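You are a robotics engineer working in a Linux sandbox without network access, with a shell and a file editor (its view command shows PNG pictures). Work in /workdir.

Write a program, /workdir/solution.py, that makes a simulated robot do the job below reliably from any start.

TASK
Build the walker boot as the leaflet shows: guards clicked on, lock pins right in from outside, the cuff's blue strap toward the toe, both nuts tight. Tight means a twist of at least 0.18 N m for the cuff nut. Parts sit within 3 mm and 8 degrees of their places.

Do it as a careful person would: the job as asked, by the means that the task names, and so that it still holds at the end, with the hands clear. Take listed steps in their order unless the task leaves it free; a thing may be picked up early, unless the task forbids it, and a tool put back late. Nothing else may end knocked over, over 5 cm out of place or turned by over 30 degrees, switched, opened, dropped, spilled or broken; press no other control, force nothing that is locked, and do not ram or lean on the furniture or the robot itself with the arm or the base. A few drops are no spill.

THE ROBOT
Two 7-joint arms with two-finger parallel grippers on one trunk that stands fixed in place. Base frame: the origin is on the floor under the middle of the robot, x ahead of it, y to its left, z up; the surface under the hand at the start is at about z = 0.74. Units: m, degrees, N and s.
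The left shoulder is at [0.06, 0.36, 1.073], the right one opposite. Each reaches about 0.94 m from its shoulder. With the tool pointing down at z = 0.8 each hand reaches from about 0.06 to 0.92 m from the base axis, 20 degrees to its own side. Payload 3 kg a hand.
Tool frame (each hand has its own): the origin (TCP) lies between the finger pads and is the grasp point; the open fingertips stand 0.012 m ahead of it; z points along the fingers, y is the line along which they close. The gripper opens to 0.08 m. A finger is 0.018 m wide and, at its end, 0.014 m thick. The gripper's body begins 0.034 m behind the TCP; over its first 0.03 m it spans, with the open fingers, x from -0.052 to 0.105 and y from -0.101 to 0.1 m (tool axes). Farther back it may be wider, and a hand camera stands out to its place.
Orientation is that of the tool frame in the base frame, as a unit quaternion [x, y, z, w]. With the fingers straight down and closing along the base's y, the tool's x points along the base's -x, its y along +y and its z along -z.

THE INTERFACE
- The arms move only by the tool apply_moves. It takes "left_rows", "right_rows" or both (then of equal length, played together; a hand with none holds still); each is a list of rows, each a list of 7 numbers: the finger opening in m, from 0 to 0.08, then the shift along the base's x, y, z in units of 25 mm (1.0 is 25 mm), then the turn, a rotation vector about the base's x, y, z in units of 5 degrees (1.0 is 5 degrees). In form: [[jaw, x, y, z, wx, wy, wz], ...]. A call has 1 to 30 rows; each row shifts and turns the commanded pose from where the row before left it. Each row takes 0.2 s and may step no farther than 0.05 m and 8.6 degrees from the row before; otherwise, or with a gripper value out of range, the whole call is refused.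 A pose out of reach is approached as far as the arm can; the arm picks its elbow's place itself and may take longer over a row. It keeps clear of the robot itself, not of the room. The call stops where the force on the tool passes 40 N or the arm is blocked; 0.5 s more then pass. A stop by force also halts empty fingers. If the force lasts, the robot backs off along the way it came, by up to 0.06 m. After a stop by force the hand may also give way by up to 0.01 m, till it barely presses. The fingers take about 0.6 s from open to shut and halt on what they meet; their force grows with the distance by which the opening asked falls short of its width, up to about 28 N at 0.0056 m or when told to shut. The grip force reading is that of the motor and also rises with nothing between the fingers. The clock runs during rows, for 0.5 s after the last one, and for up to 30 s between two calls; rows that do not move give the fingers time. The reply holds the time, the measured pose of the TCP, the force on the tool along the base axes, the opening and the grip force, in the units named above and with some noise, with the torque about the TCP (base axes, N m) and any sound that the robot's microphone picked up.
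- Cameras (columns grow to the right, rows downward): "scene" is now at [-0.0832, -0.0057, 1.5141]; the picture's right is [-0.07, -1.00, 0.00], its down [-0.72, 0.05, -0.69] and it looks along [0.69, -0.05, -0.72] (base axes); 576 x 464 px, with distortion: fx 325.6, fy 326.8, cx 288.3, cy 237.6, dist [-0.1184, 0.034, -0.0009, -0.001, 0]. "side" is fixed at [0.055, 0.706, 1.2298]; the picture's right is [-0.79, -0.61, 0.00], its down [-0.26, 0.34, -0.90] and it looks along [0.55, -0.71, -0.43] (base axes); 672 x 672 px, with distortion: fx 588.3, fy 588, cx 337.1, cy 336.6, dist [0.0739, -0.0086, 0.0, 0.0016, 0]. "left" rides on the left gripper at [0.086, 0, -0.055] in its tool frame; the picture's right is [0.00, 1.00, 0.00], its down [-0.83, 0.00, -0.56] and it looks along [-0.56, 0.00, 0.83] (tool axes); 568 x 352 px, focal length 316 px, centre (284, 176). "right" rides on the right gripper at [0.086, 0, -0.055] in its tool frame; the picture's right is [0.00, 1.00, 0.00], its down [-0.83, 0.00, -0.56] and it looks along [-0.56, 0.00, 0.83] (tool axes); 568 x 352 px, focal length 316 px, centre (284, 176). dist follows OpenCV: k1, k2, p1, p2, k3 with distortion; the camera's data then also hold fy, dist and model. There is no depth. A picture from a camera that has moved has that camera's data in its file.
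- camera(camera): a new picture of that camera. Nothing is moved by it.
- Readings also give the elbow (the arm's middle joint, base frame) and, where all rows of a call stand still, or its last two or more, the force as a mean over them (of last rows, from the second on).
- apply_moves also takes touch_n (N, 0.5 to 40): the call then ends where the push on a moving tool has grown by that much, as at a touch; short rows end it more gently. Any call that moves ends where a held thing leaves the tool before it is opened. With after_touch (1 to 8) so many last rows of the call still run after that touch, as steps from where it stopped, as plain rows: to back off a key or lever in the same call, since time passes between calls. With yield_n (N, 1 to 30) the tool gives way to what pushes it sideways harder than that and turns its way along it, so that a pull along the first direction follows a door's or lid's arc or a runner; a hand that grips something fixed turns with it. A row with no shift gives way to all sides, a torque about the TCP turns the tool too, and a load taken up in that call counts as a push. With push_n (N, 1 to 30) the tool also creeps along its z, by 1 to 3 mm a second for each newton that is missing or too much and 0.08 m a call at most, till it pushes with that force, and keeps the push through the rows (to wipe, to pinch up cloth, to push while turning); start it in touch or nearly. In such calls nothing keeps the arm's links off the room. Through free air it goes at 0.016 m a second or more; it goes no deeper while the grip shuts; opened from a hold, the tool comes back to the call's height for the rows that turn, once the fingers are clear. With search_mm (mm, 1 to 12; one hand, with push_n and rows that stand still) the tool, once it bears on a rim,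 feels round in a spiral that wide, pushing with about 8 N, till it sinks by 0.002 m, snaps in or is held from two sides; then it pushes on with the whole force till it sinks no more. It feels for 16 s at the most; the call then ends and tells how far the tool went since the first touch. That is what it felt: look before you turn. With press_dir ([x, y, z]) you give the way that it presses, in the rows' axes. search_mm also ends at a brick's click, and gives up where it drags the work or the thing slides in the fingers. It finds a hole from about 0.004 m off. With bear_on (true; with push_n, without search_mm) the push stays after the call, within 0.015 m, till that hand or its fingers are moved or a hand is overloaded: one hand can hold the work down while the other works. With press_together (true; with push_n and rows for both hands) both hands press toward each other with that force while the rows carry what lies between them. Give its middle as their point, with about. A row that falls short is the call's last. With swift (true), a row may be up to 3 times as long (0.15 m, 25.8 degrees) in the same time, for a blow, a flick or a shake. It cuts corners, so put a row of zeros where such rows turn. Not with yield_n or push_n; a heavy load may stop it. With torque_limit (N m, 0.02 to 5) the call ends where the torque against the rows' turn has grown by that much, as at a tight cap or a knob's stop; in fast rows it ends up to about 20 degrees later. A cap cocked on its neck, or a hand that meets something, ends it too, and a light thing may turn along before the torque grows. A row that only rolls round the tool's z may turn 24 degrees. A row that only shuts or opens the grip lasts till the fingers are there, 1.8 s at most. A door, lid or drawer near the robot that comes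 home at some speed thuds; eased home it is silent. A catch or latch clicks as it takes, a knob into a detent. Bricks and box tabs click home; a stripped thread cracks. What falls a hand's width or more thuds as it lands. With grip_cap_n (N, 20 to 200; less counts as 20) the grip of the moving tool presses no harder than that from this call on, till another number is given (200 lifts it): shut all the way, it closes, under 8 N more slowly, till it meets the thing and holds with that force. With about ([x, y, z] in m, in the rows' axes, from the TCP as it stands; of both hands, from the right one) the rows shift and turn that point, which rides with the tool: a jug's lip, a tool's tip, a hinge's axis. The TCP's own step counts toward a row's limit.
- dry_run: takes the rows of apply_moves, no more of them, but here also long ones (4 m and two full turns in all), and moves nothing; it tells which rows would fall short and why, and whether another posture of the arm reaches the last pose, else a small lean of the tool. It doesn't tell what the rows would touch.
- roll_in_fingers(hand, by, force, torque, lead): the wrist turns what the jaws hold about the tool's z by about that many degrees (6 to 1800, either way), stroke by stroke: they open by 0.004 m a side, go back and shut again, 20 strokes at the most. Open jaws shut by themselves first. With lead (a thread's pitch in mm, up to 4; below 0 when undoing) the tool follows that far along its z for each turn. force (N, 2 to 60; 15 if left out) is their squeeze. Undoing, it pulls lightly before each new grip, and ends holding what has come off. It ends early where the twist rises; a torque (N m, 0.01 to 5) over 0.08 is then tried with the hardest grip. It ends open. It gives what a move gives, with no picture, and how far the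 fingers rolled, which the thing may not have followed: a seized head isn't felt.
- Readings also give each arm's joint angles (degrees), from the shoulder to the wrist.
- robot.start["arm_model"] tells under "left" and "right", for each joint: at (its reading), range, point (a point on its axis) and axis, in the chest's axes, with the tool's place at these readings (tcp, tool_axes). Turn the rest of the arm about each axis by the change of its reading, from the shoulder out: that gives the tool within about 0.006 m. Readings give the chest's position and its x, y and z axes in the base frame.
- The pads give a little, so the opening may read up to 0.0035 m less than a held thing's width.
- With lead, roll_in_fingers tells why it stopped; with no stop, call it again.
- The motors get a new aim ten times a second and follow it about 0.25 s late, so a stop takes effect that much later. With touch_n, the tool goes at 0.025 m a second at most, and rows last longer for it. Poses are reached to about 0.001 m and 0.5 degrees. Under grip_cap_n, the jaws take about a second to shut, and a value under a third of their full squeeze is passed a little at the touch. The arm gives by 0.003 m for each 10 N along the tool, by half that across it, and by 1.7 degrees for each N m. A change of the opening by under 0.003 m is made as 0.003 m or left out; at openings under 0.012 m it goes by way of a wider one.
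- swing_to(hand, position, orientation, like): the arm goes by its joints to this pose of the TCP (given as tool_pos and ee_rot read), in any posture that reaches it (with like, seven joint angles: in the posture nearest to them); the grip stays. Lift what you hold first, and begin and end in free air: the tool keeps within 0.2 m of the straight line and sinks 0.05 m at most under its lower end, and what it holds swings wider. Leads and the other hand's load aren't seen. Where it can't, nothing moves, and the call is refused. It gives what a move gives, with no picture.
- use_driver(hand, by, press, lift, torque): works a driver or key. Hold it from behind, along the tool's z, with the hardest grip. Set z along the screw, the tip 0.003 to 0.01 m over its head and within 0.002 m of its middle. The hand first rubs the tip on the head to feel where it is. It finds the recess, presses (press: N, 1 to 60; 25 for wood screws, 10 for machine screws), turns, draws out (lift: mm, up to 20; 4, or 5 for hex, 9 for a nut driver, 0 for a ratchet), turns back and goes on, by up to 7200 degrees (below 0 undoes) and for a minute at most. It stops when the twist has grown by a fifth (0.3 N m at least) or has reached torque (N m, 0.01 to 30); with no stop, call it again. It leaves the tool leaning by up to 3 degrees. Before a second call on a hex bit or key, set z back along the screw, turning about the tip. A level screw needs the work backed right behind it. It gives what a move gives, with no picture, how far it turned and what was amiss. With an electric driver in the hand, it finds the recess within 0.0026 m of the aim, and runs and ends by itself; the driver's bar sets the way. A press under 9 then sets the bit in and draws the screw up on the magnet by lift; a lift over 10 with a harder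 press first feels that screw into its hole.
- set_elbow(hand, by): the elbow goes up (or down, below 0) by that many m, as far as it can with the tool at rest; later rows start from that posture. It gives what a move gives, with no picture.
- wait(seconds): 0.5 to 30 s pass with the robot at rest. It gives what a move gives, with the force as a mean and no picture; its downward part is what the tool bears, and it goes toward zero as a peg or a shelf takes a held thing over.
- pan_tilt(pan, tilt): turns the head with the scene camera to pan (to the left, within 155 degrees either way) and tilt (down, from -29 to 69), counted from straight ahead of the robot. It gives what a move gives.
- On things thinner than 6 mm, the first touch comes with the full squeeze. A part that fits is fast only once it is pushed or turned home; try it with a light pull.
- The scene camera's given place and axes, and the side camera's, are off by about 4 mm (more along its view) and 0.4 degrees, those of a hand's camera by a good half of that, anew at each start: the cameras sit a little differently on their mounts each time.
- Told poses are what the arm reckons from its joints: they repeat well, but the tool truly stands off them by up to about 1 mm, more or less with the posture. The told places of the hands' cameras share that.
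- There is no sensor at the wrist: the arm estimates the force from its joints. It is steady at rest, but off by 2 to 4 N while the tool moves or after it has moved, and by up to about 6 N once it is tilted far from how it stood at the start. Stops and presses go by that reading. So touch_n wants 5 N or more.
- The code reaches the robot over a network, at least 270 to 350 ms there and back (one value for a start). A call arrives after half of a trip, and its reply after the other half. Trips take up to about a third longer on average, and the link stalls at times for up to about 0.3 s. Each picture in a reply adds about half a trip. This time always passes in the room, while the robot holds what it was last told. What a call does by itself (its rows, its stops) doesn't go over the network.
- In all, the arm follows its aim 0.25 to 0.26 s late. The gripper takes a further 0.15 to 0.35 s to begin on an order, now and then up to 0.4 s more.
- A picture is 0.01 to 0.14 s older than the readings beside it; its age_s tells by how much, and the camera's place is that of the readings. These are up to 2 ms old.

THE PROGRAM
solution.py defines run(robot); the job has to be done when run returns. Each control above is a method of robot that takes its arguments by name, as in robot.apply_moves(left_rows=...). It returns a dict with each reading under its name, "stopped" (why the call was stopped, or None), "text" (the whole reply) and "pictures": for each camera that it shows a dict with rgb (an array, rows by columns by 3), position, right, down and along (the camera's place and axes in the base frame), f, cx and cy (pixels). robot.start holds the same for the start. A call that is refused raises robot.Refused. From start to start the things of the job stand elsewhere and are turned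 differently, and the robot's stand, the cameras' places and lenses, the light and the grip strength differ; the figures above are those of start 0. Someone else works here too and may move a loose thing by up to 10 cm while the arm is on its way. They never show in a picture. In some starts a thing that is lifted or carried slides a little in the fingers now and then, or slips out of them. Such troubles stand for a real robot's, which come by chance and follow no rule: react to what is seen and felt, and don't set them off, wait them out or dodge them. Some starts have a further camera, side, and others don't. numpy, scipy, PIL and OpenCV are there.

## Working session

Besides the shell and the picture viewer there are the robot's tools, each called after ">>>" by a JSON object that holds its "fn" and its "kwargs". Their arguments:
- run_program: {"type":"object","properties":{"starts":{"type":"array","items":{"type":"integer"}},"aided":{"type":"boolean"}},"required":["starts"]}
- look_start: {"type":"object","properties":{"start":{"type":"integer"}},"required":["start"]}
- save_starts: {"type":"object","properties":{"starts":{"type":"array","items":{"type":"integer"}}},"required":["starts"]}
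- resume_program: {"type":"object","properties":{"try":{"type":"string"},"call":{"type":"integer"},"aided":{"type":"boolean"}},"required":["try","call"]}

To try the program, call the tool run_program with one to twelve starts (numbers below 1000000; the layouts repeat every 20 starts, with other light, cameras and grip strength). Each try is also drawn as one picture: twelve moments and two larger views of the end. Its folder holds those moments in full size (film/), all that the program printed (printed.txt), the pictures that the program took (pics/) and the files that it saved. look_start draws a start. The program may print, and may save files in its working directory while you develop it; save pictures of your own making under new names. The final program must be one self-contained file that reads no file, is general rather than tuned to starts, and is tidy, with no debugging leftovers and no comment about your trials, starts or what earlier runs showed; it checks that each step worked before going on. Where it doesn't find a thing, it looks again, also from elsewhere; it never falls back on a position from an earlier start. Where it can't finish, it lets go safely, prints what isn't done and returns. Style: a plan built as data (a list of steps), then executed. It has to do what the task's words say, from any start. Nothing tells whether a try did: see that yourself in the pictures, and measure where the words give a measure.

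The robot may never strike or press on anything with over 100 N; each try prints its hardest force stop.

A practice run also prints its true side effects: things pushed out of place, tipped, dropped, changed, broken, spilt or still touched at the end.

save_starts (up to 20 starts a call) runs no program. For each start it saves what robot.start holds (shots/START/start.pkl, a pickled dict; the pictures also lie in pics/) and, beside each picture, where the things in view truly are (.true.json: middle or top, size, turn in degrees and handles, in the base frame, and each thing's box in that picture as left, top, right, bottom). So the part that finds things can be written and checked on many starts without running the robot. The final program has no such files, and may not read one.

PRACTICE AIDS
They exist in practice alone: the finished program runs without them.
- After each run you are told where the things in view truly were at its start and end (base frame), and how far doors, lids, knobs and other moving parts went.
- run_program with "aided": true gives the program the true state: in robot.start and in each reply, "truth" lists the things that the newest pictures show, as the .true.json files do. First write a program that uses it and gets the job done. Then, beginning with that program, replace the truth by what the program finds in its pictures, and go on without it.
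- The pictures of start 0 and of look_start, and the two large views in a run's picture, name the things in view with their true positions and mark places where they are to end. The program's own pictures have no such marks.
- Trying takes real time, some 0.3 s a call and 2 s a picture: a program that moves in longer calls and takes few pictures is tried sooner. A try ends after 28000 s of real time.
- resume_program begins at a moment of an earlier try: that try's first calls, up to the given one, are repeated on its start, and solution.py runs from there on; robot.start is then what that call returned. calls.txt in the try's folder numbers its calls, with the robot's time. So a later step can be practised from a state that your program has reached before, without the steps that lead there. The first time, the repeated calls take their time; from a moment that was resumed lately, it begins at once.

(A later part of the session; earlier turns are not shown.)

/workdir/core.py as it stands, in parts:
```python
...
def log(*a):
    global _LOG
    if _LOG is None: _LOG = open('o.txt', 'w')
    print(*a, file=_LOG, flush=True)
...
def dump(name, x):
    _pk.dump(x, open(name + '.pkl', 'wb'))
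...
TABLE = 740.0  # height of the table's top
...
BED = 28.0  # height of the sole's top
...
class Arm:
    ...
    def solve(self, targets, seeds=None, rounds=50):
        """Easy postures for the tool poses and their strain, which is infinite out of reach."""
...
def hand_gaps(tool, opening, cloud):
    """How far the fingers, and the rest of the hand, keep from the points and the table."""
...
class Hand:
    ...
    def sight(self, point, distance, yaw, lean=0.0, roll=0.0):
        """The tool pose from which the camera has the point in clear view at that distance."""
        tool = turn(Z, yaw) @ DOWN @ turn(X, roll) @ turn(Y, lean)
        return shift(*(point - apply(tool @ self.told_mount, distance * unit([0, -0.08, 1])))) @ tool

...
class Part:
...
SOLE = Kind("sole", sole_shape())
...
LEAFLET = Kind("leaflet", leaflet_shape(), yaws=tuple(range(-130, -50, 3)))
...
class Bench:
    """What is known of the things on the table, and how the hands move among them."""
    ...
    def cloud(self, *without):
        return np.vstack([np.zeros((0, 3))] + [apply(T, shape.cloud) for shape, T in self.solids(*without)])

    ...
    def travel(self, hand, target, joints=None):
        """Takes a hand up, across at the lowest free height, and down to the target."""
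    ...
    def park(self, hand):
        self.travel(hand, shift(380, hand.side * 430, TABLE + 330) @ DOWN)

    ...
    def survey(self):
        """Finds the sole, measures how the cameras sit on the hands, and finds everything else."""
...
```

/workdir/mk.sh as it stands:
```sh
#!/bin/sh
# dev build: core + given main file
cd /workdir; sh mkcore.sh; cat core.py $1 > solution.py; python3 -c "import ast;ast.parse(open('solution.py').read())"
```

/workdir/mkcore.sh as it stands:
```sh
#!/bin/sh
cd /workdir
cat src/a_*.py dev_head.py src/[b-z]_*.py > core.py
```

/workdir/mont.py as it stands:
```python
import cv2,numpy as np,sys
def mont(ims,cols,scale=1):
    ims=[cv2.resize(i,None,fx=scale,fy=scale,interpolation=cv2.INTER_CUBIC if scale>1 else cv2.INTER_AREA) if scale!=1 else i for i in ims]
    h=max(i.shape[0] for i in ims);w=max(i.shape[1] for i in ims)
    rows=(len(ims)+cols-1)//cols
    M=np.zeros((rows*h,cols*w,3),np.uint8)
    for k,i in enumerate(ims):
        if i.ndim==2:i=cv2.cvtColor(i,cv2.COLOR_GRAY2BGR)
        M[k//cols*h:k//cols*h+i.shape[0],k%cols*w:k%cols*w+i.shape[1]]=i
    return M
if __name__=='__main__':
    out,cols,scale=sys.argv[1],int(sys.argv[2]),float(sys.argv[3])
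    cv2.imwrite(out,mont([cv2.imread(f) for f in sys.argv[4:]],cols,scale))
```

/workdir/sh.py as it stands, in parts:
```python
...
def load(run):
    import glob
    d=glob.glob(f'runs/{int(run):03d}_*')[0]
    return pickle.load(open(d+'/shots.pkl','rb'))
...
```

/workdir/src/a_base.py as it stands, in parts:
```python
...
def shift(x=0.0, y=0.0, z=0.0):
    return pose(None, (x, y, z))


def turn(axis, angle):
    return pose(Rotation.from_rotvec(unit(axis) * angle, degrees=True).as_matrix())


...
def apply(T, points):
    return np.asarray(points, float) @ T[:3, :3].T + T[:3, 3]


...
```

```bash
cd /workdir && cat runs/008_start0/o.txt | grep -v "rows\b.*{}" | cut -c1-170; python3 mont.py v/a.png 3 0.5 runs/008_start0/dbg/0{12,13,14,15,16,17,18,19,20}.jpg runs/008_start0/dbg/00[0-9].jpg 2>&1 | tail -1; ls runs/008_start0/dbg
```

```text
  travel left h 40 rows 6 to [ 421.  130. 1078.]
   left swing -> [ 420.5  130.2 1078.7] q [ 25. -15.   4. 132.   7.  73.  27.] dq 1  
  travel left h 40 rows 9 to [ 601.  130. 1078.]
   left swing -> [ 600.7  130.7 1078. ] q [20. 13.  1. 98.  4. 80. 20.] dq 1  
  travel left h 40 rows 13 to [ 601.  420. 1078.]
   left swing -> [ 600.9  420.2 1078.1] q [ -3.   6.  -3. 108.  -1.  78.  -6.] dq 2  
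  travel left h 40 rows 9 to [ 421.  420. 1078.]
   left swing -> [ 420.7  420.5 1077.9] q [ -6. -25.  -2. 141.  -3.  76.  -7.] dq 2  
  travel right h 40 rows 7 to [ 422. -130. 1078.]
   right swing -> [ 422.1 -130.2 1078.2] q [ 24. -15.   6. 132.   8.  73.  26.] dq 3  
  travel right h 40 rows 9 to [ 602. -130. 1078.]
   right swing -> [ 601.7 -130.  1077.6] q [19. 14.  2. 98.  4. 80. 21.] dq 0  
  travel right h 40 rows 13 to [ 602. -420. 1078.]
   right swing -> [ 602.  -419.6 1078.3] q [ -4.   6.  -2. 108.  -1.  78.  -6.] dq 1  
  travel right h 40 rows 9 to [ 422. -420. 1078.]
   right swing -> [ 421.3 -420.4 1078.1] q [ -8. -25.  -1. 141.  -2.  76.  -8.] dq 0  
     leaflet search 0.56 share 0.12 mark 0.12 (677.1,-151.2,739.8) yaw -53.0 tilt 0.1
     leaflet search 0.55 share 0.22 mark 0.21 (664.3,-83.7,740.1) yaw -69.1 tilt 0.1
     leaflet search 0.54 share 0.18 mark 0.17 (656.1,-4.7,739.7) yaw -112.0 tilt 0.1
     sole search 0.90 share 0.65 mark 0.64 (625.8,-55.3,744.4) yaw -74.6 tilt 0.1
     sole search 0.82 share 0.27 mark 0.24 (619.3,-57.8,744.8) yaw 100.8 tilt 0.5
     sole search 0.81 share 0.27 mark 0.24 (628.4,-55.5,744.3) yaw 101.1 tilt 0.5
     sole search 0.74 share 0.14 mark 0.12 (621.3,-35.2,740.2) yaw 94.8 tilt 0.1
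     sole search 0.74 share 0.18 mark 0.16 (621.6,-44.7,742.3) yaw 103.6 tilt 0.3
  calib left 0 0.2 (np.float64(50.0), np.float64(50.0))
  travel left h 40 rows 22 to [566. -50. 941.]
   left swing -> [565.8 -49.1 941. ] q [ 37.  23.   3. 110. -12.  41.  48.] dq 0  
  calib left -50 0.2 (np.float64(31.098630636204064), np.float64(24.015182111518648))
  calib left -95 0.3 (np.float64(28.813760262519146), np.float64(26.045650703883258))
  calib left -50 inf (np.float64(-9.05942140734276), np.float64(0.0))
  calib left 20 0.2 (np.float64(50.0), np.float64(50.0))
  travel left h 40 rows 9 to [611.   2. 937.]
   left swing -> [611.3   2.  937. ] q [ 25.  24.   5. 108.  28.  42.  28.] dq 0  
  calib left -20 0.3 (np.float64(19.33061597154108), np.float64(10.760322829708251))
  travel left h 40 rows 22 to [ 380.  430. 1070.]
   left swing -> [ 380.3  429.9 1070.3] q [-11. -40.  -2. 156.  -1.  65. -11.] dq 0  
  calib right 0 0.2 (np.float64(50.0), np.float64(50.0))
  travel right h 40 rows 18 to [566. -50. 941.]
   right swing -> [566.4 -49.9 941.2] q [ 29.  14.   3. 123. -11.  35.  40.] dq 0  
  calib right -50 0.1 (np.float64(50.0), np.float64(50.0))
  travel right h 40 rows 14 to [624. -76. 926.]
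   right swing -> [623.4 -75.6 926.1] q [ 24.  24.   4. 108.  -2.  48. -22.] dq 1  
  calib right -95 0.2 (np.float64(34.74182065690957), np.float64(24.284242390645634))
  calib right -50 inf (np.float64(-1.793178967200845), np.float64(0.0))
  calib right 20 0.2 (np.float64(50.0), np.float64(50.0))
  travel right h 40 rows 17 to [ 612. -102.  938.]
   right swing -> [ 612.5 -101.6  937.4] q [ 18.  18.   3. 116.  31.  44.  17.] dq 1  
  calib right -20 0.2 (np.float64(40.847792682621616), np.float64(44.31632524210094))
  travel right h 40 rows 15 to [642. -51. 874.]
   right swing -> [642.  -50.9 873.5] q [ 26.  33.   2. 102.  -2.  45.   9.] dq 0  
  travel right h 40 rows 22 to [ 380. -430. 1070.]
   right swing -> [ 379.8 -429.9 1070.2] q [-10. -41.  -2. 156.  -1.  65. -11.] dq 1  
   [dbg 0 calib]
   [dbg 1 calib]
   [dbg 2 calib]
   [dbg 3 calib]
   [dbg 4 calib]
   [dbg 5 calib]
mount left [2.34 2.07 1.56 0.09 0.09 0.44] [0.93, 0.91, 0.0, 0.0, 0.97, 0.96]
mount right [-1.37  0.94 -1.02 -0.12  0.24  0.09] [0.91, 0.97, 0.93, 0.92, 0.89, 0.93, 0.95, 0.98]
     board search 0.69 share 0.82 mark 0.47 (597.4,270.7,740.0) yaw 84.4 tilt 0.2
     board search 0.57 share 0.41 mark 0.21 (643.4,266.2,739.8) yaw 84.4 tilt 0.1
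     board search 0.56 share 0.32 mark 0.18 (594.5,266.2,740.0) yaw -2.7 tilt 0.3
     board search 0.52 share 0.35 mark 0.18 (544.0,269.5,739.5) yaw -0.1 tilt 0.1
     board search 0.50 share 0.48 mark 0.25 (551.0,275.3,740.0) yaw 84.5 tilt 0.1
     board search 0.64 share 0.78 mark 0.41 (619.2,-401.3,738.7) yaw 1.9 tilt 0.9
     board search 0.58 share 0.72 mark 0.38 (619.2,-399.9,738.5) yaw 91.4 tilt 0.3
     board search 0.54 share 0.66 mark 0.35 (618.4,-399.9,738.1) yaw 1.9 tilt 1.0
     board search 0.52 share 0.48 mark 0.21 (543.2,-403.6,738.5) yaw 1.5 tilt 0.8
     board search 0.43 share 0.52 mark 0.25 (591.4,-401.0,737.3) yaw 1.7 tilt 0.4
     long wedge search 0.80 share 0.84 mark 0.77 (532.8,-412.1,747.6) yaw -106.6 tilt 1.3
     long wedge search 0.69 share 0.85 mark 0.77 (532.8,-412.1,747.6) yaw -106.6 tilt 1.4
     long wedge search 0.65 share 0.33 mark 0.27 (487.6,-398.9,742.1) yaw 73.2 tilt 10.1
     long wedge search 0.62 share 0.37 mark 0.31 (487.0,-399.0,743.8) yaw 74.0 tilt 8.5
     long wedge search 0.57 share 0.28 mark 0.26 (504.7,-404.4,745.3) yaw 74.0 tilt 8.4
     middle wedge search 0.75 share 0.76 mark 0.69 (524.2,-506.0,747.4) yaw 53.5 tilt 0.8
     middle wedge search 0.61 share 0.34 mark 0.30 (534.5,-514.5,745.8) yaw -128.4 tilt 7.1
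     middle wedge search 0.57 share 0.28 mark 0.20 (537.3,-516.2,744.5) yaw -36.9 tilt 5.0
     middle wedge search 0.55 share 0.23 mark 0.17 (531.9,-512.7,745.8) yaw -95.9 tilt 8.3
     middle wedge search 0.46 share 0.21 mark 0.13 (532.0,-499.2,749.7) yaw -94.1 tilt 4.0
     short wedge search 0.89 share 0.88 mark 0.83 (553.9,-312.3,747.9) yaw -88.3 tilt 0.6
     short wedge search 0.65 share 0.48 mark 0.36 (540.5,-309.5,747.0) yaw -178.6 tilt 7.2
     short wedge search 0.63 share 0.55 mark 0.36 (557.5,-308.8,748.0) yaw 178.1 tilt 1.2
     short wedge search 0.62 share 0.67 mark 0.63 (553.9,-312.3,748.2) yaw -85.1 tilt 1.8
     short wedge search 0.58 share 0.28 mark 0.25 (537.8,-312.9,747.9) yaw 92.5 tilt 1.4
     cuff search 0.90 share 0.83 mark 0.43 (675.7,315.5,747.8) yaw -95.5 tilt 0.7
     cuff search 0.75 share 0.49 mark 0.10 (675.8,315.3,748.2) yaw 84.3 tilt 0.2
     cuff search 0.75 share 0.61 mark 0.27 (675.6,315.5,748.0) yaw -125.0 tilt 0.7
     cuff search 0.71 share 0.56 mark 0.23 (675.7,315.6,747.6) yaw -62.7 tilt 0.5
     cuff search 0.61 share 0.30 mark 0.10 (535.9,-65.7,752.6) yaw 159.8 tilt 3.6
     upright search 0.93 share 0.86 mark 0.76 (575.3,398.4,765.3) yaw -170.0 tilt 90.4
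     upright search 0.92 share 0.80 mark 0.76 (507.7,405.1,765.5) yaw -171.9 tilt 90.4
     upright search 0.86 share 0.72 mark 0.64 (561.4,255.1,764.3) yaw -167.8 tilt 89.5
     upright search 0.85 share 0.65 mark 0.61 (494.0,261.7,764.0) yaw -165.2 tilt 89.3
     upright search 0.73 share 0.36 mark 0.36 (743.4,30.0,763.0) yaw 128.2 tilt 90.9
     upright search 0.71 share 0.43 mark 0.43 (864.5,-64.7,765.5) yaw 126.0 tilt 91.0
     nut search 0.87 share 0.92 mark 0.68 (691.4,186.0,747.3) yaw 3.5 tilt 0.9
     nut search 0.86 share 0.90 mark 0.68 (636.3,191.4,747.7) yaw 0.4 tilt 0.8
     nut search 0.60 share 0.33 mark 0.11 (551.8,187.5,744.9) yaw 0.6 tilt 3.4
     nut search 0.59 share 0.33 mark 0.11 (482.8,193.7,746.4) yaw 0.3 tilt 2.9
     nut search 0.53 share 0.28 mark 0.11 (551.0,178.6,742.6) yaw 0.7 tilt 5.0
     nut search 0.48 share 0.20 mark 0.05 (630.1,204.3,749.6) yaw -0.6 tilt 3.4
     lock pin search 0.81 share 0.62 mark 0.46 (553.6,174.6,756.6) yaw -94.8 tilt 2.6
     lock pin search 0.79 share 0.59 mark 0.42 (485.2,181.3,757.4) yaw -96.6 tilt 0.4
     lock pin search 0.70 share 0.00 mark 0.00 (702.0,4.2,757.0) yaw 12.0 tilt 0.0
     lock pin search 0.69 share 0.00 mark 0.00 (712.7,7.2,757.0) yaw -162.0 tilt 0.0
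     lock pin search 0.68 share 0.00 mark 0.00 (738.4,7.2,757.0) yaw -162.0 tilt 0.0
     lock pin search 0.66 share 0.00 mark 0.00 (725.6,4.2,757.0) yaw 12.0 tilt 0.0
     lock pin search 0.63 share 0.00 mark 0.00 (693.0,2.2,757.0) yaw 12.0 tilt 0.0
     cushion search 0.88 share 0.94 mark 0.87 (681.3,-306.5,748.4) yaw 91.7 tilt 0.6
     cushion search 0.72 share 0.00 mark 0.00 (722.6,-8.8,748.0) yaw 84.0 tilt 0.0
     cushion search 0.72 share 0.00 mark 0.00 (720.0,6.1,748.0) yaw 18.0 tilt 0.0
     cushion search 0.71 share 0.00 mark 0.00 (708.2,2.7,748.0) yaw 48.0 tilt 0.0
     cushion search 0.70 share 0.00 mark 0.00 (727.2,-67.9,748.0) yaw 144.0 tilt 0.0
     heel guard search 0.90 share 0.84 mark 0.59 (611.6,-448.7,747.6) yaw -88.1 tilt 0.8
     heel guard search 0.90 share 0.00 mark 0.00 (694.1,-38.5,748.0) yaw -78.0 tilt 0.0
     heel guard search 0.90 share 0.42 mark 0.42 (545.2,-74.9,752.2) yaw 118.6 tilt 9.2
     heel guard search 0.90 share 0.41 mark 0.41 (545.4,-76.9,755.9) yaw 82.6 tilt 4.8
     heel guard search 0.90 share 0.00 mark 0.00 (700.3,-36.6,748.0) yaw -78.0 tilt 0.0
     toe guard search 0.93 share 0.71 mark 0.71 (548.0,-75.7,742.9) yaw -107.0 tilt 0.3
     toe guard search 0.92 share 0.79 mark 0.79 (548.8,-73.7,745.5) yaw -51.9 tilt 4.1
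     toe guard search 0.90 share 0.32 mark 0.32 (532.6,-74.3,750.3) yaw -86.7 tilt 6.7
     toe guard search 0.89 share 0.78 mark 0.78 (548.7,-73.7,745.3) yaw -45.0 tilt 3.7
     toe guard search 0.89 share 0.94 mark 0.61 (758.8,-444.3,748.9) yaw -88.1 tilt 1.5
leaflet (664.3,-83.7,740.1) yaw -69.1 tilt 0.1 [729.9 -58.5 873.5]
sole (626.8,-54.1,740.3) yaw -75.0 tilt 0.3 [627.7 -54.  776.9]
board (597.4,270.7,740.0) yaw 84.4 tilt 0.2 [597.4 270.7 745. ]
board (619.2,-401.3,738.7) yaw 1.9 tilt 0.9 [ 619.2 -401.4  743.7]
long wedge (532.8,-412.1,747.6) yaw -106.6 tilt 1.4 [ 518.6 -408.   754.5]
middle wedge (524.2,-506.0,747.4) yaw 53.5 tilt 0.8 [ 530.2 -510.5  753.9]
short wedge (553.9,-312.3,747.9) yaw -88.3 tilt 0.6 [ 549.  -312.5  753. ]
cuff (675.7,315.5,747.8) yaw -95.5 tilt 0.7 [675.9 315.4 770.2]
upright (575.3,398.4,765.3) yaw -170.0 tilt 90.4 [566.7 309.8 764.7]
upright (507.7,405.1,765.5) yaw -171.9 tilt 90.4 [499.2 316.5 764.8]
nut (636.3,191.4,747.7) yaw 0.4 tilt 0.8 [636.3 191.3 757.1]
nut (691.4,186.0,747.3) yaw 3.5 tilt 0.9 [691.4 185.9 756.7]
lock pin (553.6,174.6,756.6) yaw -94.8 tilt 2.6 [553.3 170.6 756.6]
lock pin (485.2,181.3,757.4) yaw -96.6 tilt 0.4 [484.7 177.3 757.4]
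cushion (681.3,-306.5,748.4) yaw 91.7 tilt 0.6 [ 681.3 -306.5  753.4]
heel guard (611.6,-448.7,747.6) yaw -88.1 tilt 0.8 [ 646.3 -447.6  768. ]
toe guard (548.8,-73.7,745.5) yaw -51.9 tilt 4.1 [521.  -95.9 756.2]
   [dbg 6 survey]
   [dbg 7 survey]
   [dbg 8 survey]
   [dbg 9 survey]
   [dbg 10 survey]
   [dbg 11 survey]
   [dbg 12 survey]
   [dbg 13 survey]
   [dbg 14 survey]
real 97.26507806777954

000.jpg
001.jpg
002.jpg
003.jpg
004.jpg
005.jpg
006.jpg
007.jpg
008.jpg
009.jpg
010.jpg
011.jpg
012.jpg
013.jpg
014.jpg
```

```bash
cd /workdir && python3 mont.py v/a.png 2 0.7 runs/008_start0/dbg/00{6,7,8,9}.jpg runs/008_start0/dbg/01{2,3}.jpg
```

```text
(no output)
```

View /workdir/v/a.png

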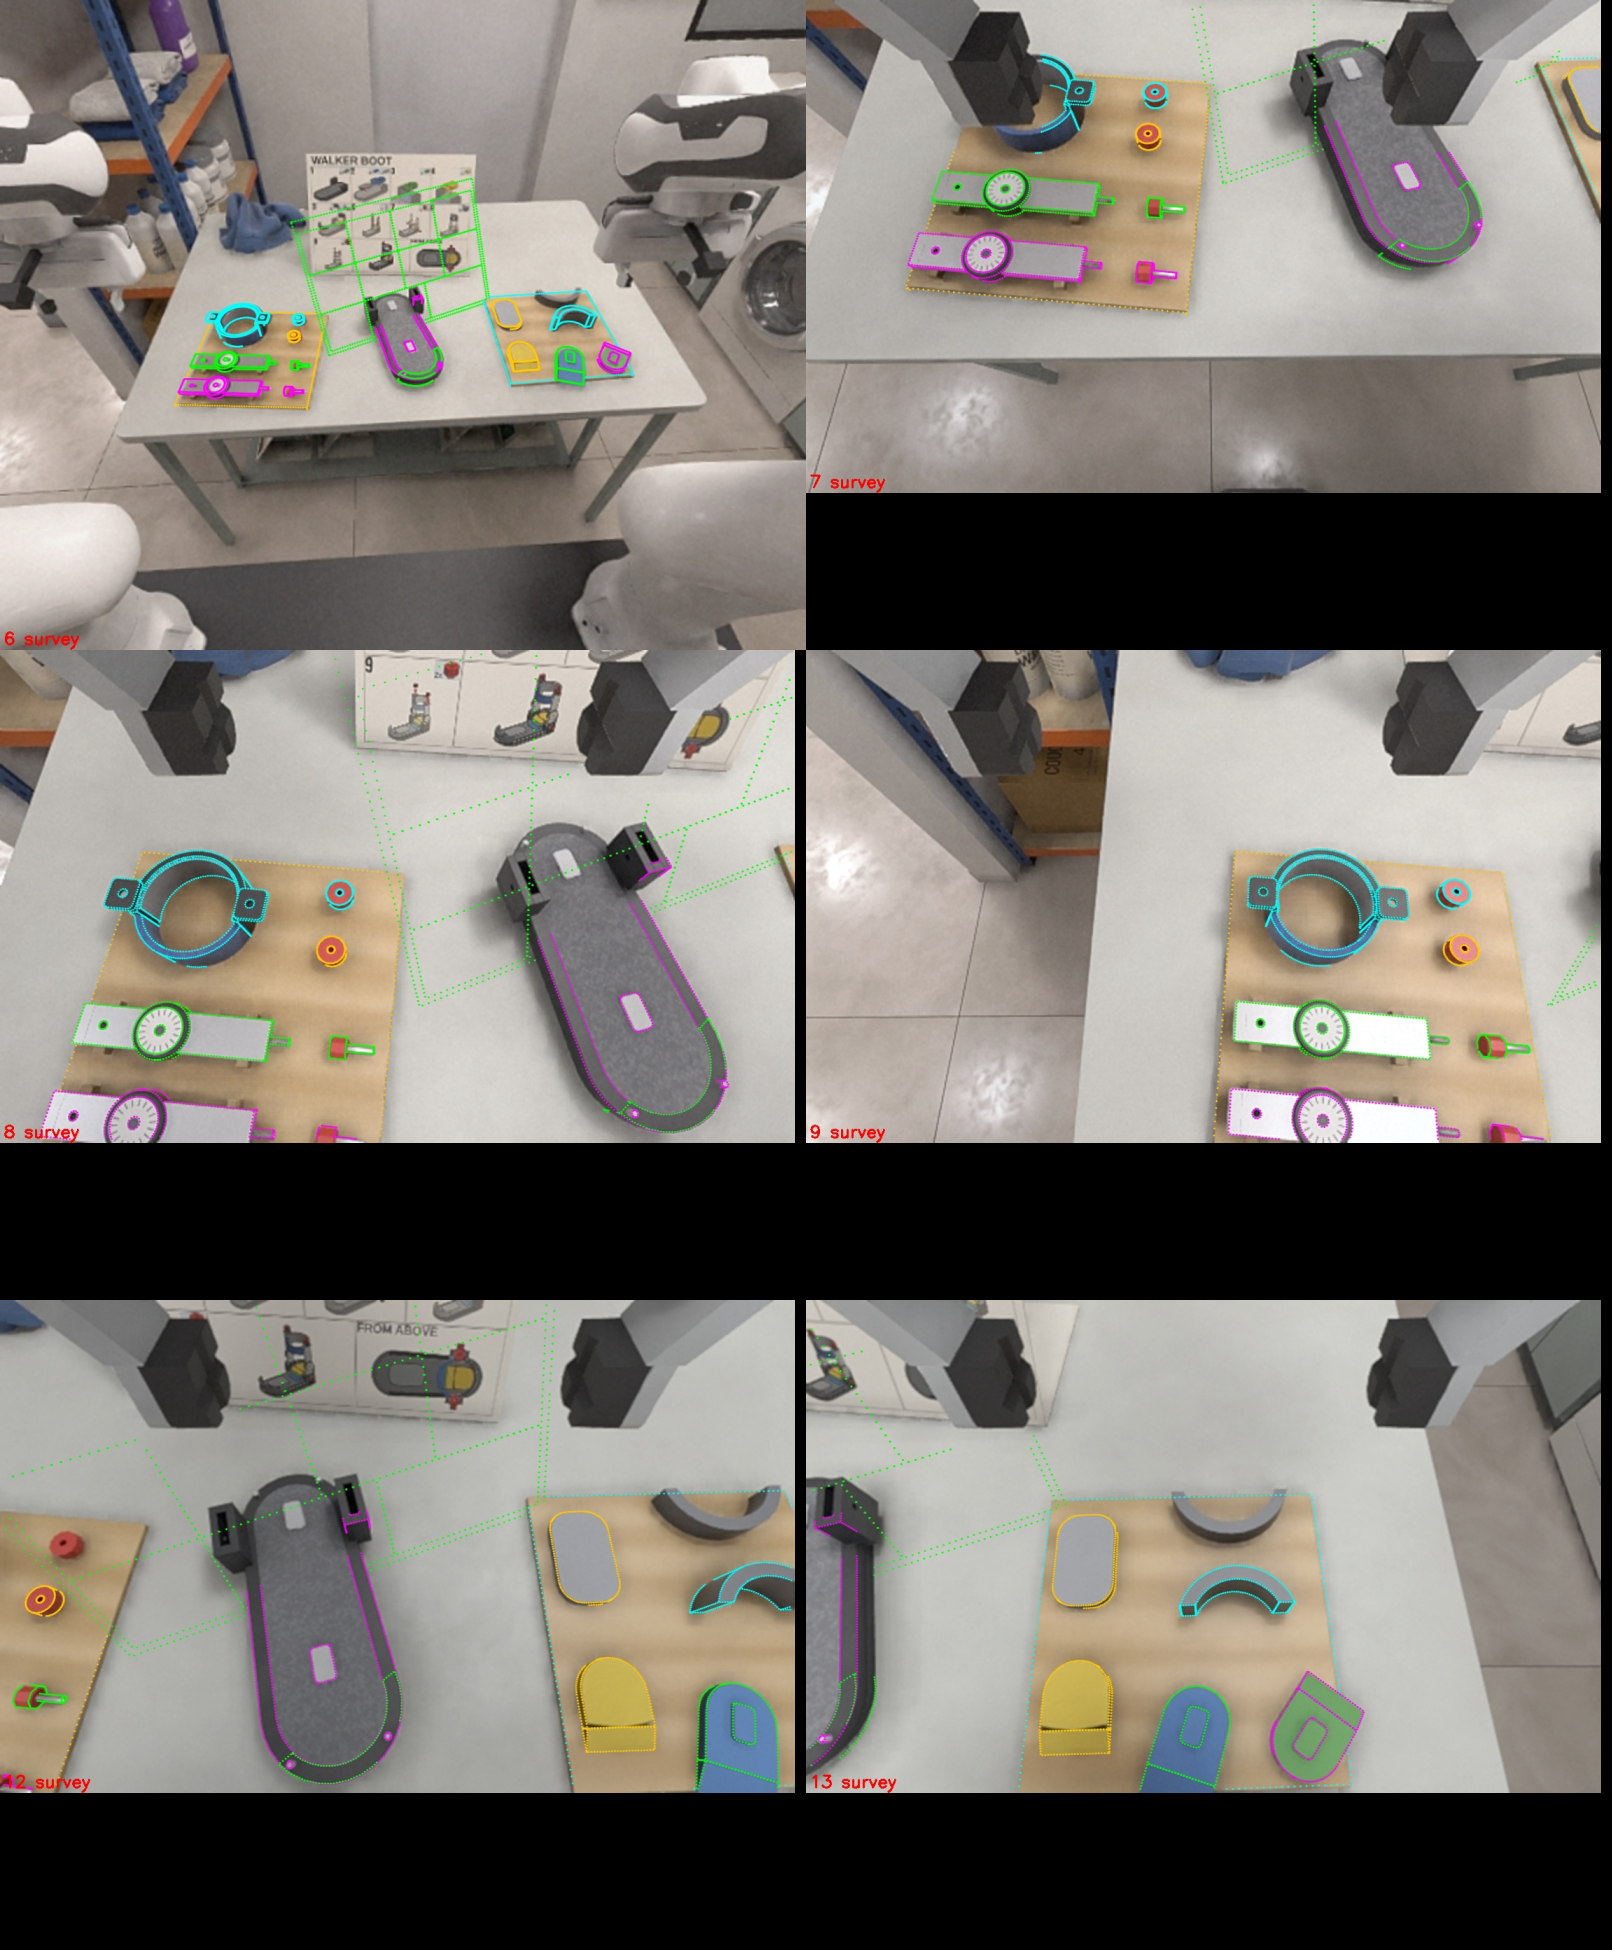

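```bash
cd /workdir && cat > m2.py <<'E'
def run(robot):
    b = Bench(robot); out = {'start': {k: v for k, v in robot.start.items()}, 'pics': []}
    def grab(cam, tag):
        r = robot.camera(camera=cam); out['pics'].append((tag, cam, r['pictures'][cam], r.get('truth'))); return r.get('truth')
    for h in b.hands: b.park(h)
    tr = grab('scene', 'scene'); tr = tr['things'] if isinstance(tr, dict) else tr
    T = {t['name']: t for t in tr}
    s = T['boot sole']; P = shift(*np.array(s['centre'][:2]) * 1000, TABLE) @ turn(Z, s['yaw'])
    b.sole = Part(SOLE, P); b.parts = [b.sole, Part(LEAFLET, shift(P[0, 3] + 205, P[1, 3], TABLE) @ turn(Z, -90))]
    centre = apply(P, (0, 0, BED))
    for hand in b.hands:
        for distance, yaw, lean, roll in ((330, 0, -8, 0), (260, -45, 0, 0), (290, -90, 5, 0), (290, -10, 22, -8), (260, 25, 5, 20), (190, -10, -5, 0)):
            target = hand.sight(centre, distance, hand.side * yaw, lean, hand.side * roll)
            (joints,), (strain,) = hand.arm.solve([target])
            log(hand.name, distance, yaw, round(strain, 1), np.round(hand_gaps(target, 80, b.cloud())))
            if strain < 5 and min(hand_gaps(target, 80, b.cloud())) > 30:
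                b.travel(hand, target, joints); grab(hand.name, 'calib')
        c = np.array(T[f'boot {hand.name} board']['centre']) * 1000
        for dx, dy, yaw, lean, roll in ((20, 0, 0, 18, 0), (-20, 30, 0, 5, -20), (40, 30, 0, 10, 20)):
            target = hand.sight(c + [dx, hand.side * dy, 0], 420, hand.side * yaw, lean, hand.side * roll)
            (joints,), (strain,) = hand.arm.solve([target])
            log(hand.name, 'board', roll, round(strain, 1))
            if strain < 5:
                b.travel(hand, target, joints); grab(hand.name, 'board')
        b.park(hand)
    dump('survey', out)
E
sh mk.sh m2.py
```

```text
(no output)
```

>>> {"fn": "run_program", "kwargs": {"starts": [3,7,10,14,4,13,9,17], "aided": true}}

```text
start 3: the program ran to its end; ended at 114 s after 61 calls; force stops 0; side effects: none; picture: runs/009_start3/film.png
truly, at the start (base frame, m): boot sole middle [0.594, -0.077, 0.773], turned -88.0 degrees; long heel wedge middle [0.554, -0.353, 0.755], turned -86.0 degrees; middle heel wedge middle [0.549, -0.48, 0.755], turned -6.0 degrees; short heel wedge middle [0.558, -0.262, 0.753], turned -86.0 degrees; forefoot cushion middle [0.689, -0.251, 0.753], turned -86.0 degrees; calf cuff middle [0.746, 0.312, 0.77], turned 72.0 degrees; boot upright middle [0.535, 0.326, 0.764], turned -50.0 degrees; lock pin middle [0.495, 0.192, 0.757], turned -107.0 degrees; boot upright middle [0.601, 0.307, 0.764], turned -50.0 degrees; lock pin middle [0.561, 0.173, 0.757], turned -107.0 degrees; toe guard middle [0.737, -0.388, 0.761], turned -86.0 degrees; heel guard middle [0.66, -0.393, 0.768], turned -86.0 degrees; cuff nut middle [0.646, 0.177, 0.757], turned 163.0 degrees; cuff nut middle [0.699, 0.161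, 0.757], turned 163.0 degrees; boot right board middle [0.631, -0.347, 0.744], turned -86.0 degrees; boot left board middle [0.625, 0.262, 0.75], turned -107.0 degrees
truly, at the end (base frame, m): boot sole middle [0.594, -0.077, 0.773], turned -88.0 degrees; long heel wedge middle [0.554, -0.353, 0.755], turned -86.0 degrees; middle heel wedge middle [0.549, -0.48, 0.755], turned -6.0 degrees; short heel wedge middle [0.558, -0.262, 0.753], turned -86.0 degrees; forefoot cushion middle [0.689, -0.251, 0.753], turned -86.0 degrees; calf cuff middle [0.746, 0.312, 0.77], turned 72.0 degrees; boot upright middle [0.535, 0.326, 0.764], turned -50.0 degrees; lock pin middle [0.495, 0.192, 0.757], turned -107.0 degrees; boot upright middle [0.601, 0.307, 0.764], turned -50.0 degrees; lock pin middle [0.561, 0.173, 0.757], turned -107.0 degrees; toe guard middle [0.737, -0.388, 0.761], turned -86.0 degrees; heel guard middle [0.66, -0.393, 0.768], turned -86.0 degrees; cuff nut middle [0.646, 0.177, 0.757], turned 163.0 degrees; cuff nut middle [0.699, 0.161, 0.757], turned 163.0 degrees; boot right board middle [0.631, -0.347, 0.744], turned -86.0 degrees; boot left board middle [0.625, 0.262, 0.75], turned -107.0 degrees

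start 7: the program ran to its end; ended at 112 s after 60 calls; force stops 0; side effects: none; picture: runs/009_start7/film.png
truly, at the start (base frame, m): boot sole middle [0.538, -0.169, 0.773], turned -110.0 degrees; long heel wedge middle [0.431, -0.448, 0.755], turned -88.0 degrees; middle heel wedge middle [0.403, -0.538, 0.755], turned -73.0 degrees; short heel wedge middle [0.438, -0.358, 0.753], turned -88.0 degrees; forefoot cushion middle [0.57, -0.351, 0.753], turned -88.0 degrees; calf cuff middle [0.67, 0.252, 0.768], turned -64.0 degrees; boot upright middle [0.403, 0.214, 0.764], turned -25.0 degrees; lock pin middle [0.404, 0.074, 0.757], turned -89.0 degrees; boot upright middle [0.471, 0.215, 0.764], turned -25.0 degrees; lock pin middle [0.472, 0.075, 0.757], turned -89.0 degrees; toe guard middle [0.613, -0.49, 0.761], turned -88.0 degrees; heel guard middle [0.536, -0.493, 0.768], turned -88.0 degrees; cuff nut middle [0.553, 0.105, 0.757], turned -179.0 degrees; cuff nut middle [0.608, 0.105, 0.757], turned -179.0 degrees; boot left board middle [0.507, 0.179, 0.75], turned -89.0 degrees; boot right board middle [0.508, -0.446, 0.744], turned -88.0 degrees
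truly, at the end (base frame, m): boot sole middle [0.538, -0.169, 0.773], turned -110.0 degrees; long heel wedge middle [0.431, -0.448, 0.755], turned -88.0 degrees; middle heel wedge middle [0.403, -0.538, 0.755], turned -73.0 degrees; short heel wedge middle [0.438, -0.358, 0.753], turned -88.0 degrees; forefoot cushion middle [0.57, -0.351, 0.753], turned -88.0 degrees; calf cuff middle [0.67, 0.252, 0.768], turned -64.0 degrees; boot upright middle [0.403, 0.214, 0.764], turned -25.0 degrees; lock pin middle [0.404, 0.074, 0.757], turned -89.0 degrees; boot upright middle [0.471, 0.215, 0.764], turned -25.0 degrees; lock pin middle [0.472, 0.075, 0.757], turned -89.0 degrees; toe guard middle [0.613, -0.49, 0.761], turned -88.0 degrees; heel guard middle [0.536, -0.493, 0.768], turned -88.0 degrees; cuff nut middle [0.553, 0.105, 0.757], turned -179.0 degrees; cuff nut middle [0.608, 0.105, 0.757], turned -179.0 degrees; boot right board middle [0.508, -0.446, 0.744], turned -88.0 degrees; boot left board middle [0.507, 0.179, 0.75], turned -89.0 degrees

start 10: the program ran to its end; ended at 119 s after 63 calls; force stops 0; side effects: none; picture: runs/009_start10/film.png
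truly, at the start (base frame, m): boot sole middle [0.52, 0.037, 0.773], turned -90.0 degrees; long heel wedge middle [0.485, -0.309, 0.755], turned -84.0 degrees; middle heel wedge middle [0.44, -0.44, 0.754], turned 167.0 degrees; short heel wedge middle [0.485, -0.218, 0.753], turned -84.0 degrees; forefoot cushion middle [0.616, -0.202, 0.753], turned -84.0 degrees; calf cuff middle [0.667, 0.421, 0.77], turned 176.0 degrees; boot upright middle [0.438, 0.398, 0.764], turned -28.0 degrees; lock pin middle [0.445, 0.259, 0.757], turned -87.0 degrees; boot upright middle [0.506, 0.402, 0.764], turned -28.0 degrees; lock pin middle [0.513, 0.262, 0.757], turned -87.0 degrees; toe guard middle [0.669, -0.336, 0.761], turned -84.0 degrees; heel guard middle [0.593, -0.345, 0.768], turned -84.0 degrees; cuff nut middle [0.592, 0.295, 0.757], turned -177.0 degrees; cuff nut middle [0.647, 0.297, 0.757], turned -177.0 degrees; boot left board middle [0.544, 0.367, 0.75], turned -87.0 degrees
truly, at the end (base frame, m): boot sole middle [0.52, 0.037, 0.773], turned -90.0 degrees; long heel wedge middle [0.485, -0.309, 0.755], turned -84.0 degrees; middle heel wedge middle [0.44, -0.44, 0.754], turned 167.0 degrees; short heel wedge middle [0.485, -0.218, 0.753], turned -84.0 degrees; forefoot cushion middle [0.616, -0.202, 0.753], turned -84.0 degrees; calf cuff middle [0.667, 0.421, 0.77], turned 176.0 degrees; boot upright middle [0.438, 0.398, 0.764], turned -28.0 degrees; lock pin middle [0.445, 0.259, 0.757], turned -87.0 degrees; boot upright middle [0.506, 0.402, 0.764], turned -28.0 degrees; lock pin middle [0.513, 0.262, 0.757], turned -87.0 degrees; toe guard middle [0.669, -0.336, 0.761], turned -84.0 degrees; heel guard middle [0.593, -0.345, 0.768], turned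 -84.0 degrees; cuff nut middle [0.592, 0.295, 0.757], turned -177.0 degrees; cuff nut middle [0.647, 0.297, 0.757], turned -177.0 degrees; boot left board middle [0.544, 0.367, 0.75], turned -87.0 degrees; boot right board middle [0.562, -0.3, 0.744], turned -84.0 degrees

start 14: the program ran to its end; ended at 115 s after 63 calls; force stops 0; side effects: none; picture: runs/009_start14/film.png
truly, at the start (base frame, m): boot sole middle [0.467, -0.083, 0.773], turned -89.0 degrees; long heel wedge middle [0.36, -0.349, 0.755], turned 98.0 degrees; middle heel wedge middle [0.419, -0.473, 0.755], turned 95.0 degrees; short heel wedge middle [0.398, -0.255, 0.753], turned -90.0 degrees; forefoot cushion middle [0.53, -0.253, 0.753], turned -90.0 degrees; calf cuff middle [0.535, 0.367, 0.77], turned 18.0 degrees; boot upright middle [0.343, 0.325, 0.764], turned -28.0 degrees; lock pin middle [0.35, 0.186, 0.757], turned -87.0 degrees; boot upright middle [0.411, 0.329, 0.764], turned -28.0 degrees; lock pin middle [0.418, 0.189, 0.757], turned -87.0 degrees; toe guard middle [0.581, -0.369, 0.761], turned 128.0 degrees; heel guard middle [0.491, -0.393, 0.768], turned -90.0 degrees; cuff nut middle [0.497, 0.222, 0.757], turned -177.0 degrees; cuff nut middle [0.552, 0.225, 0.757], turned -177.0 degrees; boot leaflet middle [0.764, -0.07, 0.873], turned -83.0 degrees; boot right board middle [0.465, -0.345, 0.744], turned -90.0 degrees
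truly, at the end (base frame, m): boot sole middle [0.467, -0.083, 0.773], turned -89.0 degrees; long heel wedge middle [0.36, -0.349, 0.755], turned 98.0 degrees; middle heel wedge middle [0.419, -0.473, 0.755], turned 95.0 degrees; short heel wedge middle [0.398, -0.255, 0.753], turned -90.0 degrees; forefoot cushion middle [0.53, -0.253, 0.753], turned -90.0 degrees; calf cuff middle [0.535, 0.367, 0.77], turned 18.0 degrees; boot upright middle [0.343, 0.325, 0.764], turned -28.0 degrees; lock pin middle [0.35, 0.186, 0.757], turned -87.0 degrees; boot upright middle [0.411, 0.329, 0.764], turned -28.0 degrees; lock pin middle [0.418, 0.189, 0.757], turned -87.0 degrees; toe guard middle [0.581, -0.369, 0.761], turned 128.0 degrees; heel guard middle [0.491, -0.393, 0.768], turned -90.0 degrees; cuff nut middle [0.497, 0.222, 0.757], turned -177.0 degrees; cuff nut middle [0.552, 0.225, 0.757], turned -177.0 degrees; boot right board middle [0.465, -0.345, 0.744], turned -90.0 degrees; boot left board middle [0.448, 0.295, 0.75], turned -87.0 degrees

start 4: the program crashed; ended at 46 s after 21 calls; force stops 0; side effects: none; picture: runs/009_start4/film.png
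truly, at the start (base frame, m): boot sole middle [0.573, -0.127, 0.773], turned -70.0 degrees; long heel wedge middle [0.423, -0.514, 0.755], turned -47.0 degrees; middle heel wedge middle [0.505, -0.618, 0.755], turned 112.0 degrees; short heel wedge middle [0.493, -0.397, 0.753], turned -88.0 degrees; forefoot cushion middle [0.625, -0.391, 0.753], turned -88.0 degrees; calf cuff middle [0.714, 0.231, 0.769], turned -164.0 degrees; boot upright middle [0.468, 0.194, 0.764], turned -37.0 degrees; lock pin middle [0.455, 0.055, 0.757], turned -96.0 degrees; boot upright middle [0.536, 0.188, 0.764], turned -37.0 degrees; lock pin middle [0.523, 0.048, 0.757], turned -96.0 degrees; toe guard middle [0.654, -0.533, 0.761], turned 86.0 degrees; heel guard middle [0.591, -0.532, 0.768], turned -88.0 degrees; cuff nut middle [0.606, 0.069, 0.757], turned 174.0 degrees; cuff nut middle [0.661, 0.064, 0.757], turned 174.0 degrees; boot left board middle [0.569, 0.148, 0.75], turned -96.0 degrees; boot right board middle [0.563, -0.485, 0.744], turned -88.0 degrees
truly, at the end (base frame, m): boot sole middle [0.573, -0.127, 0.773], turned -70.0 degrees; long heel wedge middle [0.423, -0.514, 0.755], turned -47.0 degrees; middle heel wedge middle [0.505, -0.618, 0.755], turned 112.0 degrees; short heel wedge middle [0.493, -0.397, 0.753], turned -88.0 degrees; forefoot cushion middle [0.625, -0.391, 0.753], turned -88.0 degrees; calf cuff middle [0.714, 0.231, 0.769], turned -164.0 degrees; boot upright middle [0.468, 0.194, 0.764], turned -37.0 degrees; lock pin middle [0.455, 0.055, 0.757], turned -96.0 degrees; boot upright middle [0.536, 0.188, 0.764], turned -37.0 degrees; lock pin middle [0.523, 0.048, 0.757], turned -96.0 degrees; toe guard middle [0.654, -0.533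, 0.761], turned 86.0 degrees; heel guard middle [0.591, -0.532, 0.768], turned -88.0 degrees; cuff nut middle [0.606, 0.069, 0.757], turned 174.0 degrees; cuff nut middle [0.661, 0.064, 0.757], turned 174.0 degrees; boot left board middle [0.569, 0.148, 0.75], turned -96.0 degrees; boot leaflet middle [0.877, -0.199, 0.873], turned -90.0 degrees
Traceback (most recent call last):
  File "solution.py", line 1062, in run
    c = np.array(T[f'boot {hand.name} board']['centre']) * 1000
                 ~^^^^^^^^^^^^^^^^^^^^^^^^^^^
KeyError: 'boot left board'

start 13: the program ran to its end; ended at 116 s after 61 calls; force stops 0; side effects: none; picture: runs/009_start13/film.png
truly, at the start (base frame, m): boot sole middle [0.624, 0.069, 0.773], turned -73.0 degrees; long heel wedge middle [0.538, -0.295, 0.755], turned -90.0 degrees; middle heel wedge middle [0.517, -0.391, 0.755], turned 130.0 degrees; short heel wedge middle [0.548, -0.205, 0.753], turned -90.0 degrees; forefoot cushion middle [0.68, -0.203, 0.753], turned -90.0 degrees; calf cuff middle [0.727, 0.444, 0.77], turned -108.0 degrees; boot upright middle [0.518, 0.426, 0.764], turned -51.0 degrees; lock pin middle [0.483, 0.291, 0.757], turned -104.0 degrees; boot upright middle [0.584, 0.409, 0.764], turned -51.0 degrees; lock pin middle [0.549, 0.274, 0.757], turned -104.0 degrees; toe guard middle [0.718, -0.343, 0.761], turned -90.0 degrees; heel guard middle [0.641, -0.343, 0.768], turned -90.0 degrees; cuff nut middle [0.635, 0.282, 0.757], turned 166.0 degrees; cuff nut middle [0.688, 0.268, 0.757], turned 166.0 degrees; boot left board middle [0.61, 0.366, 0.75], turned -104.0 degrees; boot right board middle [0.615, -0.295, 0.744], turned -90.0 degrees
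truly, at the end (base frame, m): boot sole middle [0.624, 0.069, 0.773], turned -73.0 degrees; long heel wedge middle [0.538, -0.295, 0.755], turned -90.0 degrees; middle heel wedge middle [0.517, -0.391, 0.755], turned 130.0 degrees; short heel wedge middle [0.548, -0.205, 0.753], turned -90.0 degrees; forefoot cushion middle [0.68, -0.203, 0.753], turned -90.0 degrees; calf cuff middle [0.727, 0.444, 0.77], turned -108.0 degrees; boot upright middle [0.518, 0.426, 0.764], turned -51.0 degrees; lock pin middle [0.483, 0.291, 0.757], turned -104.0 degrees; boot upright middle [0.584, 0.409, 0.764], turned -51.0 degrees; lock pin middle [0.549, 0.274, 0.757], turned -104.0 degrees; toe guard middle [0.718, -0.343, 0.761], turned -90.0 degrees; heel guard middle [0.641, -0.343, 0.768], turned -90.0 degrees; cuff nut middle [0.635, 0.282, 0.757], turned 166.0 degrees; cuff nut middle [0.688, 0.268, 0.757], turned 166.0 degrees; boot left board middle [0.61, 0.366, 0.75], turned -104.0 degrees; boot right board middle [0.615, -0.295, 0.744], turned -90.0 degrees

start 9: the program crashed; ended at 43 s after 20 calls; force stops 0; side effects: none; picture: runs/009_start9/film.png
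truly, at the start (base frame, m): boot sole middle [0.556, -0.182, 0.773], turned -96.0 degrees; long heel wedge middle [0.508, -0.483, 0.755], turned -96.0 degrees; middle heel wedge middle [0.492, -0.595, 0.755], turned 149.0 degrees; short heel wedge middle [0.528, -0.395, 0.753], turned -96.0 degrees; forefoot cushion middle [0.659, -0.407, 0.753], turned -96.0 degrees; calf cuff middle [0.671, 0.201, 0.77], turned 163.0 degrees; boot upright middle [0.459, 0.209, 0.764], turned -43.0 degrees; lock pin middle [0.433, 0.071, 0.757], turned -101.0 degrees; boot upright middle [0.526, 0.196, 0.764], turned -43.0 degrees; lock pin middle [0.5, 0.058, 0.757], turned -101.0 degrees; toe guard middle [0.682, -0.55, 0.761], turned -96.0 degrees; heel guard middle [0.605, -0.542, 0.768], turned -96.0 degrees; cuff nut middle [0.585, 0.072, 0.757], turned 169.0 degrees; cuff nut middle [0.639, 0.061, 0.757], turned 169.0 degrees; boot left board middle [0.555, 0.154, 0.75], turned -101.0 degrees; boot right board middle [0.585, -0.492, 0.744], turned -96.0 degrees
truly, at the end (base frame, m): boot sole middle [0.556, -0.182, 0.773], turned -96.0 degrees; long heel wedge middle [0.508, -0.483, 0.755], turned -96.0 degrees; middle heel wedge middle [0.492, -0.595, 0.755], turned 149.0 degrees; short heel wedge middle [0.528, -0.395, 0.753], turned -96.0 degrees; forefoot cushion middle [0.659, -0.407, 0.753], turned -96.0 degrees; calf cuff middle [0.671, 0.201, 0.77], turned 163.0 degrees; boot upright middle [0.459, 0.209, 0.764], turned -43.0 degrees; lock pin middle [0.433, 0.071, 0.757], turned -101.0 degrees; boot upright middle [0.526, 0.196, 0.764], turned -43.0 degrees; lock pin middle [0.5, 0.058, 0.757], turned -101.0 degrees; toe guard middle [0.682, -0.55,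 0.761], turned -96.0 degrees; heel guard middle [0.605, -0.542, 0.768], turned -96.0 degrees; cuff nut middle [0.585, 0.072, 0.757], turned 169.0 degrees; cuff nut middle [0.639, 0.061, 0.757], turned 169.0 degrees; boot right board middle [0.585, -0.492, 0.744], turned -96.0 degrees; boot left board middle [0.555, 0.154, 0.75], turned -101.0 degrees
Traceback (most recent call last):
  File "solution.py", line 1062, in run
    c = np.array(T[f'boot {hand.name} board']['centre']) * 1000
                 ~^^^^^^^^^^^^^^^^^^^^^^^^^^^
KeyError: 'boot left board'

start 17: the program crashed; ended at 44 s after 21 calls; force stops 0; side effects: none; picture: runs/009_start17/film.png
truly, at the start (base frame, m): boot sole middle [0.581, -0.149, 0.773], turned -84.0 degrees; long heel wedge middle [0.548, -0.436, 0.755], turned -80.0 degrees; middle heel wedge middle [0.48, -0.579, 0.747], turned -141.0 degrees; short heel wedge middle [0.542, -0.346, 0.753], turned -80.0 degrees; forefoot cushion middle [0.729, -0.35, 0.753], turned -79.0 degrees; calf cuff middle [0.74, 0.203, 0.769], turned -12.0 degrees; boot upright middle [0.489, 0.195, 0.764], turned -31.0 degrees; lock pin middle [0.483, 0.055, 0.757], turned -92.0 degrees; boot upright middle [0.557, 0.192, 0.764], turned -31.0 degrees; lock pin middle [0.551, 0.053, 0.757], turned -92.0 degrees; toe guard middle [0.734, -0.452, 0.761], turned -80.0 degrees; heel guard middle [0.658, -0.466, 0.768], turned -80.0 degrees; cuff nut middle [0.633, 0.078, 0.757], turned 178.0 degrees; cuff nut middle [0.688, 0.076, 0.757], turned 178.0 degrees; boot left board middle [0.591, 0.155, 0.75], turned -92.0 degrees; boot right board middle [0.624, -0.423, 0.744], turned -80.0 degrees
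truly, at the end (base frame, m): boot sole middle [0.581, -0.149, 0.773], turned -84.0 degrees; long heel wedge middle [0.548, -0.436, 0.755], turned -80.0 degrees; middle heel wedge middle [0.48, -0.579, 0.747], turned -141.0 degrees; short heel wedge middle [0.542, -0.346, 0.753], turned -80.0 degrees; forefoot cushion middle [0.729, -0.35, 0.753], turned -79.0 degrees; calf cuff middle [0.74, 0.203, 0.769], turned -12.0 degrees; boot upright middle [0.489, 0.195, 0.764], turned -31.0 degrees; lock pin middle [0.483, 0.055, 0.757], turned -92.0 degrees; boot upright middle [0.557, 0.192, 0.764], turned -31.0 degrees; lock pin middle [0.551, 0.053, 0.757], turned -92.0 degrees; toe guard middle [0.734, -0.452, 0.761], turned -80.0 degrees; heel guard middle [0.658, -0.466, 0.768], turned -80.0 degrees; cuff nut middle [0.633, 0.078, 0.757], turned 178.0 degrees; cuff nut middle [0.688, 0.076, 0.757], turned 178.0 degrees; boot right board middle [0.624, -0.423, 0.744], turned -80.0 degrees; boot left board middle [0.591, 0.155, 0.75], turned -92.0 degrees
Traceback (most recent call last):
  File "solution.py", line 1062, in run
    c = np.array(T[f'boot {hand.name} board']['centre']) * 1000
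                 ~^^^^^^^^^^^^^^^^^^^^^^^^^^^
KeyError: 'boot left board'
```

```bash
cd /workdir && python3 - <<'E'
import pickle,cv2,glob,numpy as np
from mont import mont
ims=[]
for s in (3,7,10,14,13):
    d=pickle.load(open(f'runs/009_start{s}/survey.pkl','rb')); ims.append(d['pics'][0][2]['rgb'][...,::-1])
ims.append(cv2.imread(sorted(glob.glob('runs/009_start4/pics/*scene.png'))[-1]))
cv2.imwrite('v/a.png',mont(ims,3,0.8))
E
grep -hE "^(left|right)" runs/009_start13/o.txt runs/009_start14/o.txt| tr '\n' ';'
```

```text
left 330 0 0.1 [50. 50.];left 260 -45 0.1 [50. 50.];left 290 -90 0.1 [50. 50.];left 290 -10 0.4 [50. 50.];left 260 25 0.2 [50. 50.];left 190 -10 0.2 [50. 50.];left board 0 0.1;left board -20 0.1;left board 20 0.1;right 330 0 0.2 [50. 50.];right 260 -45 0.2 [50. 50.];right 290 -90 0.2 [50. 50.];right 290 -10 inf [50. 50.];right 260 25 0.3 [50. 50.];right 190 -10 0.3 [50. 50.];right board 0 0.1;right board -20 0.1;right board 20 0.1;left 330 0 0.3 [50. 50.];left 260 -45 0.2 [50. 50.];left 290 -90 0.1 [50. 50.];left 290 -10 0.4 [50. 50.];left 260 25 0.3 [50. 50.];left 190 -10 0.3 [50. 50.];left board 0 0.1;left board -20 0.5;left board 20 0.1;right 330 0 0.7 [50. 50.];right 260 -45 0.1 [50. 50.];right 290 -90 0.1 [50. 50.];right 290 -10 0.1 [50. 50.];right 260 25 0.9 [50. 50.];right 190 -10 0.2 [50. 50.];right board 0 0.1;right board -20 0.6;right board 20 0.1;
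```

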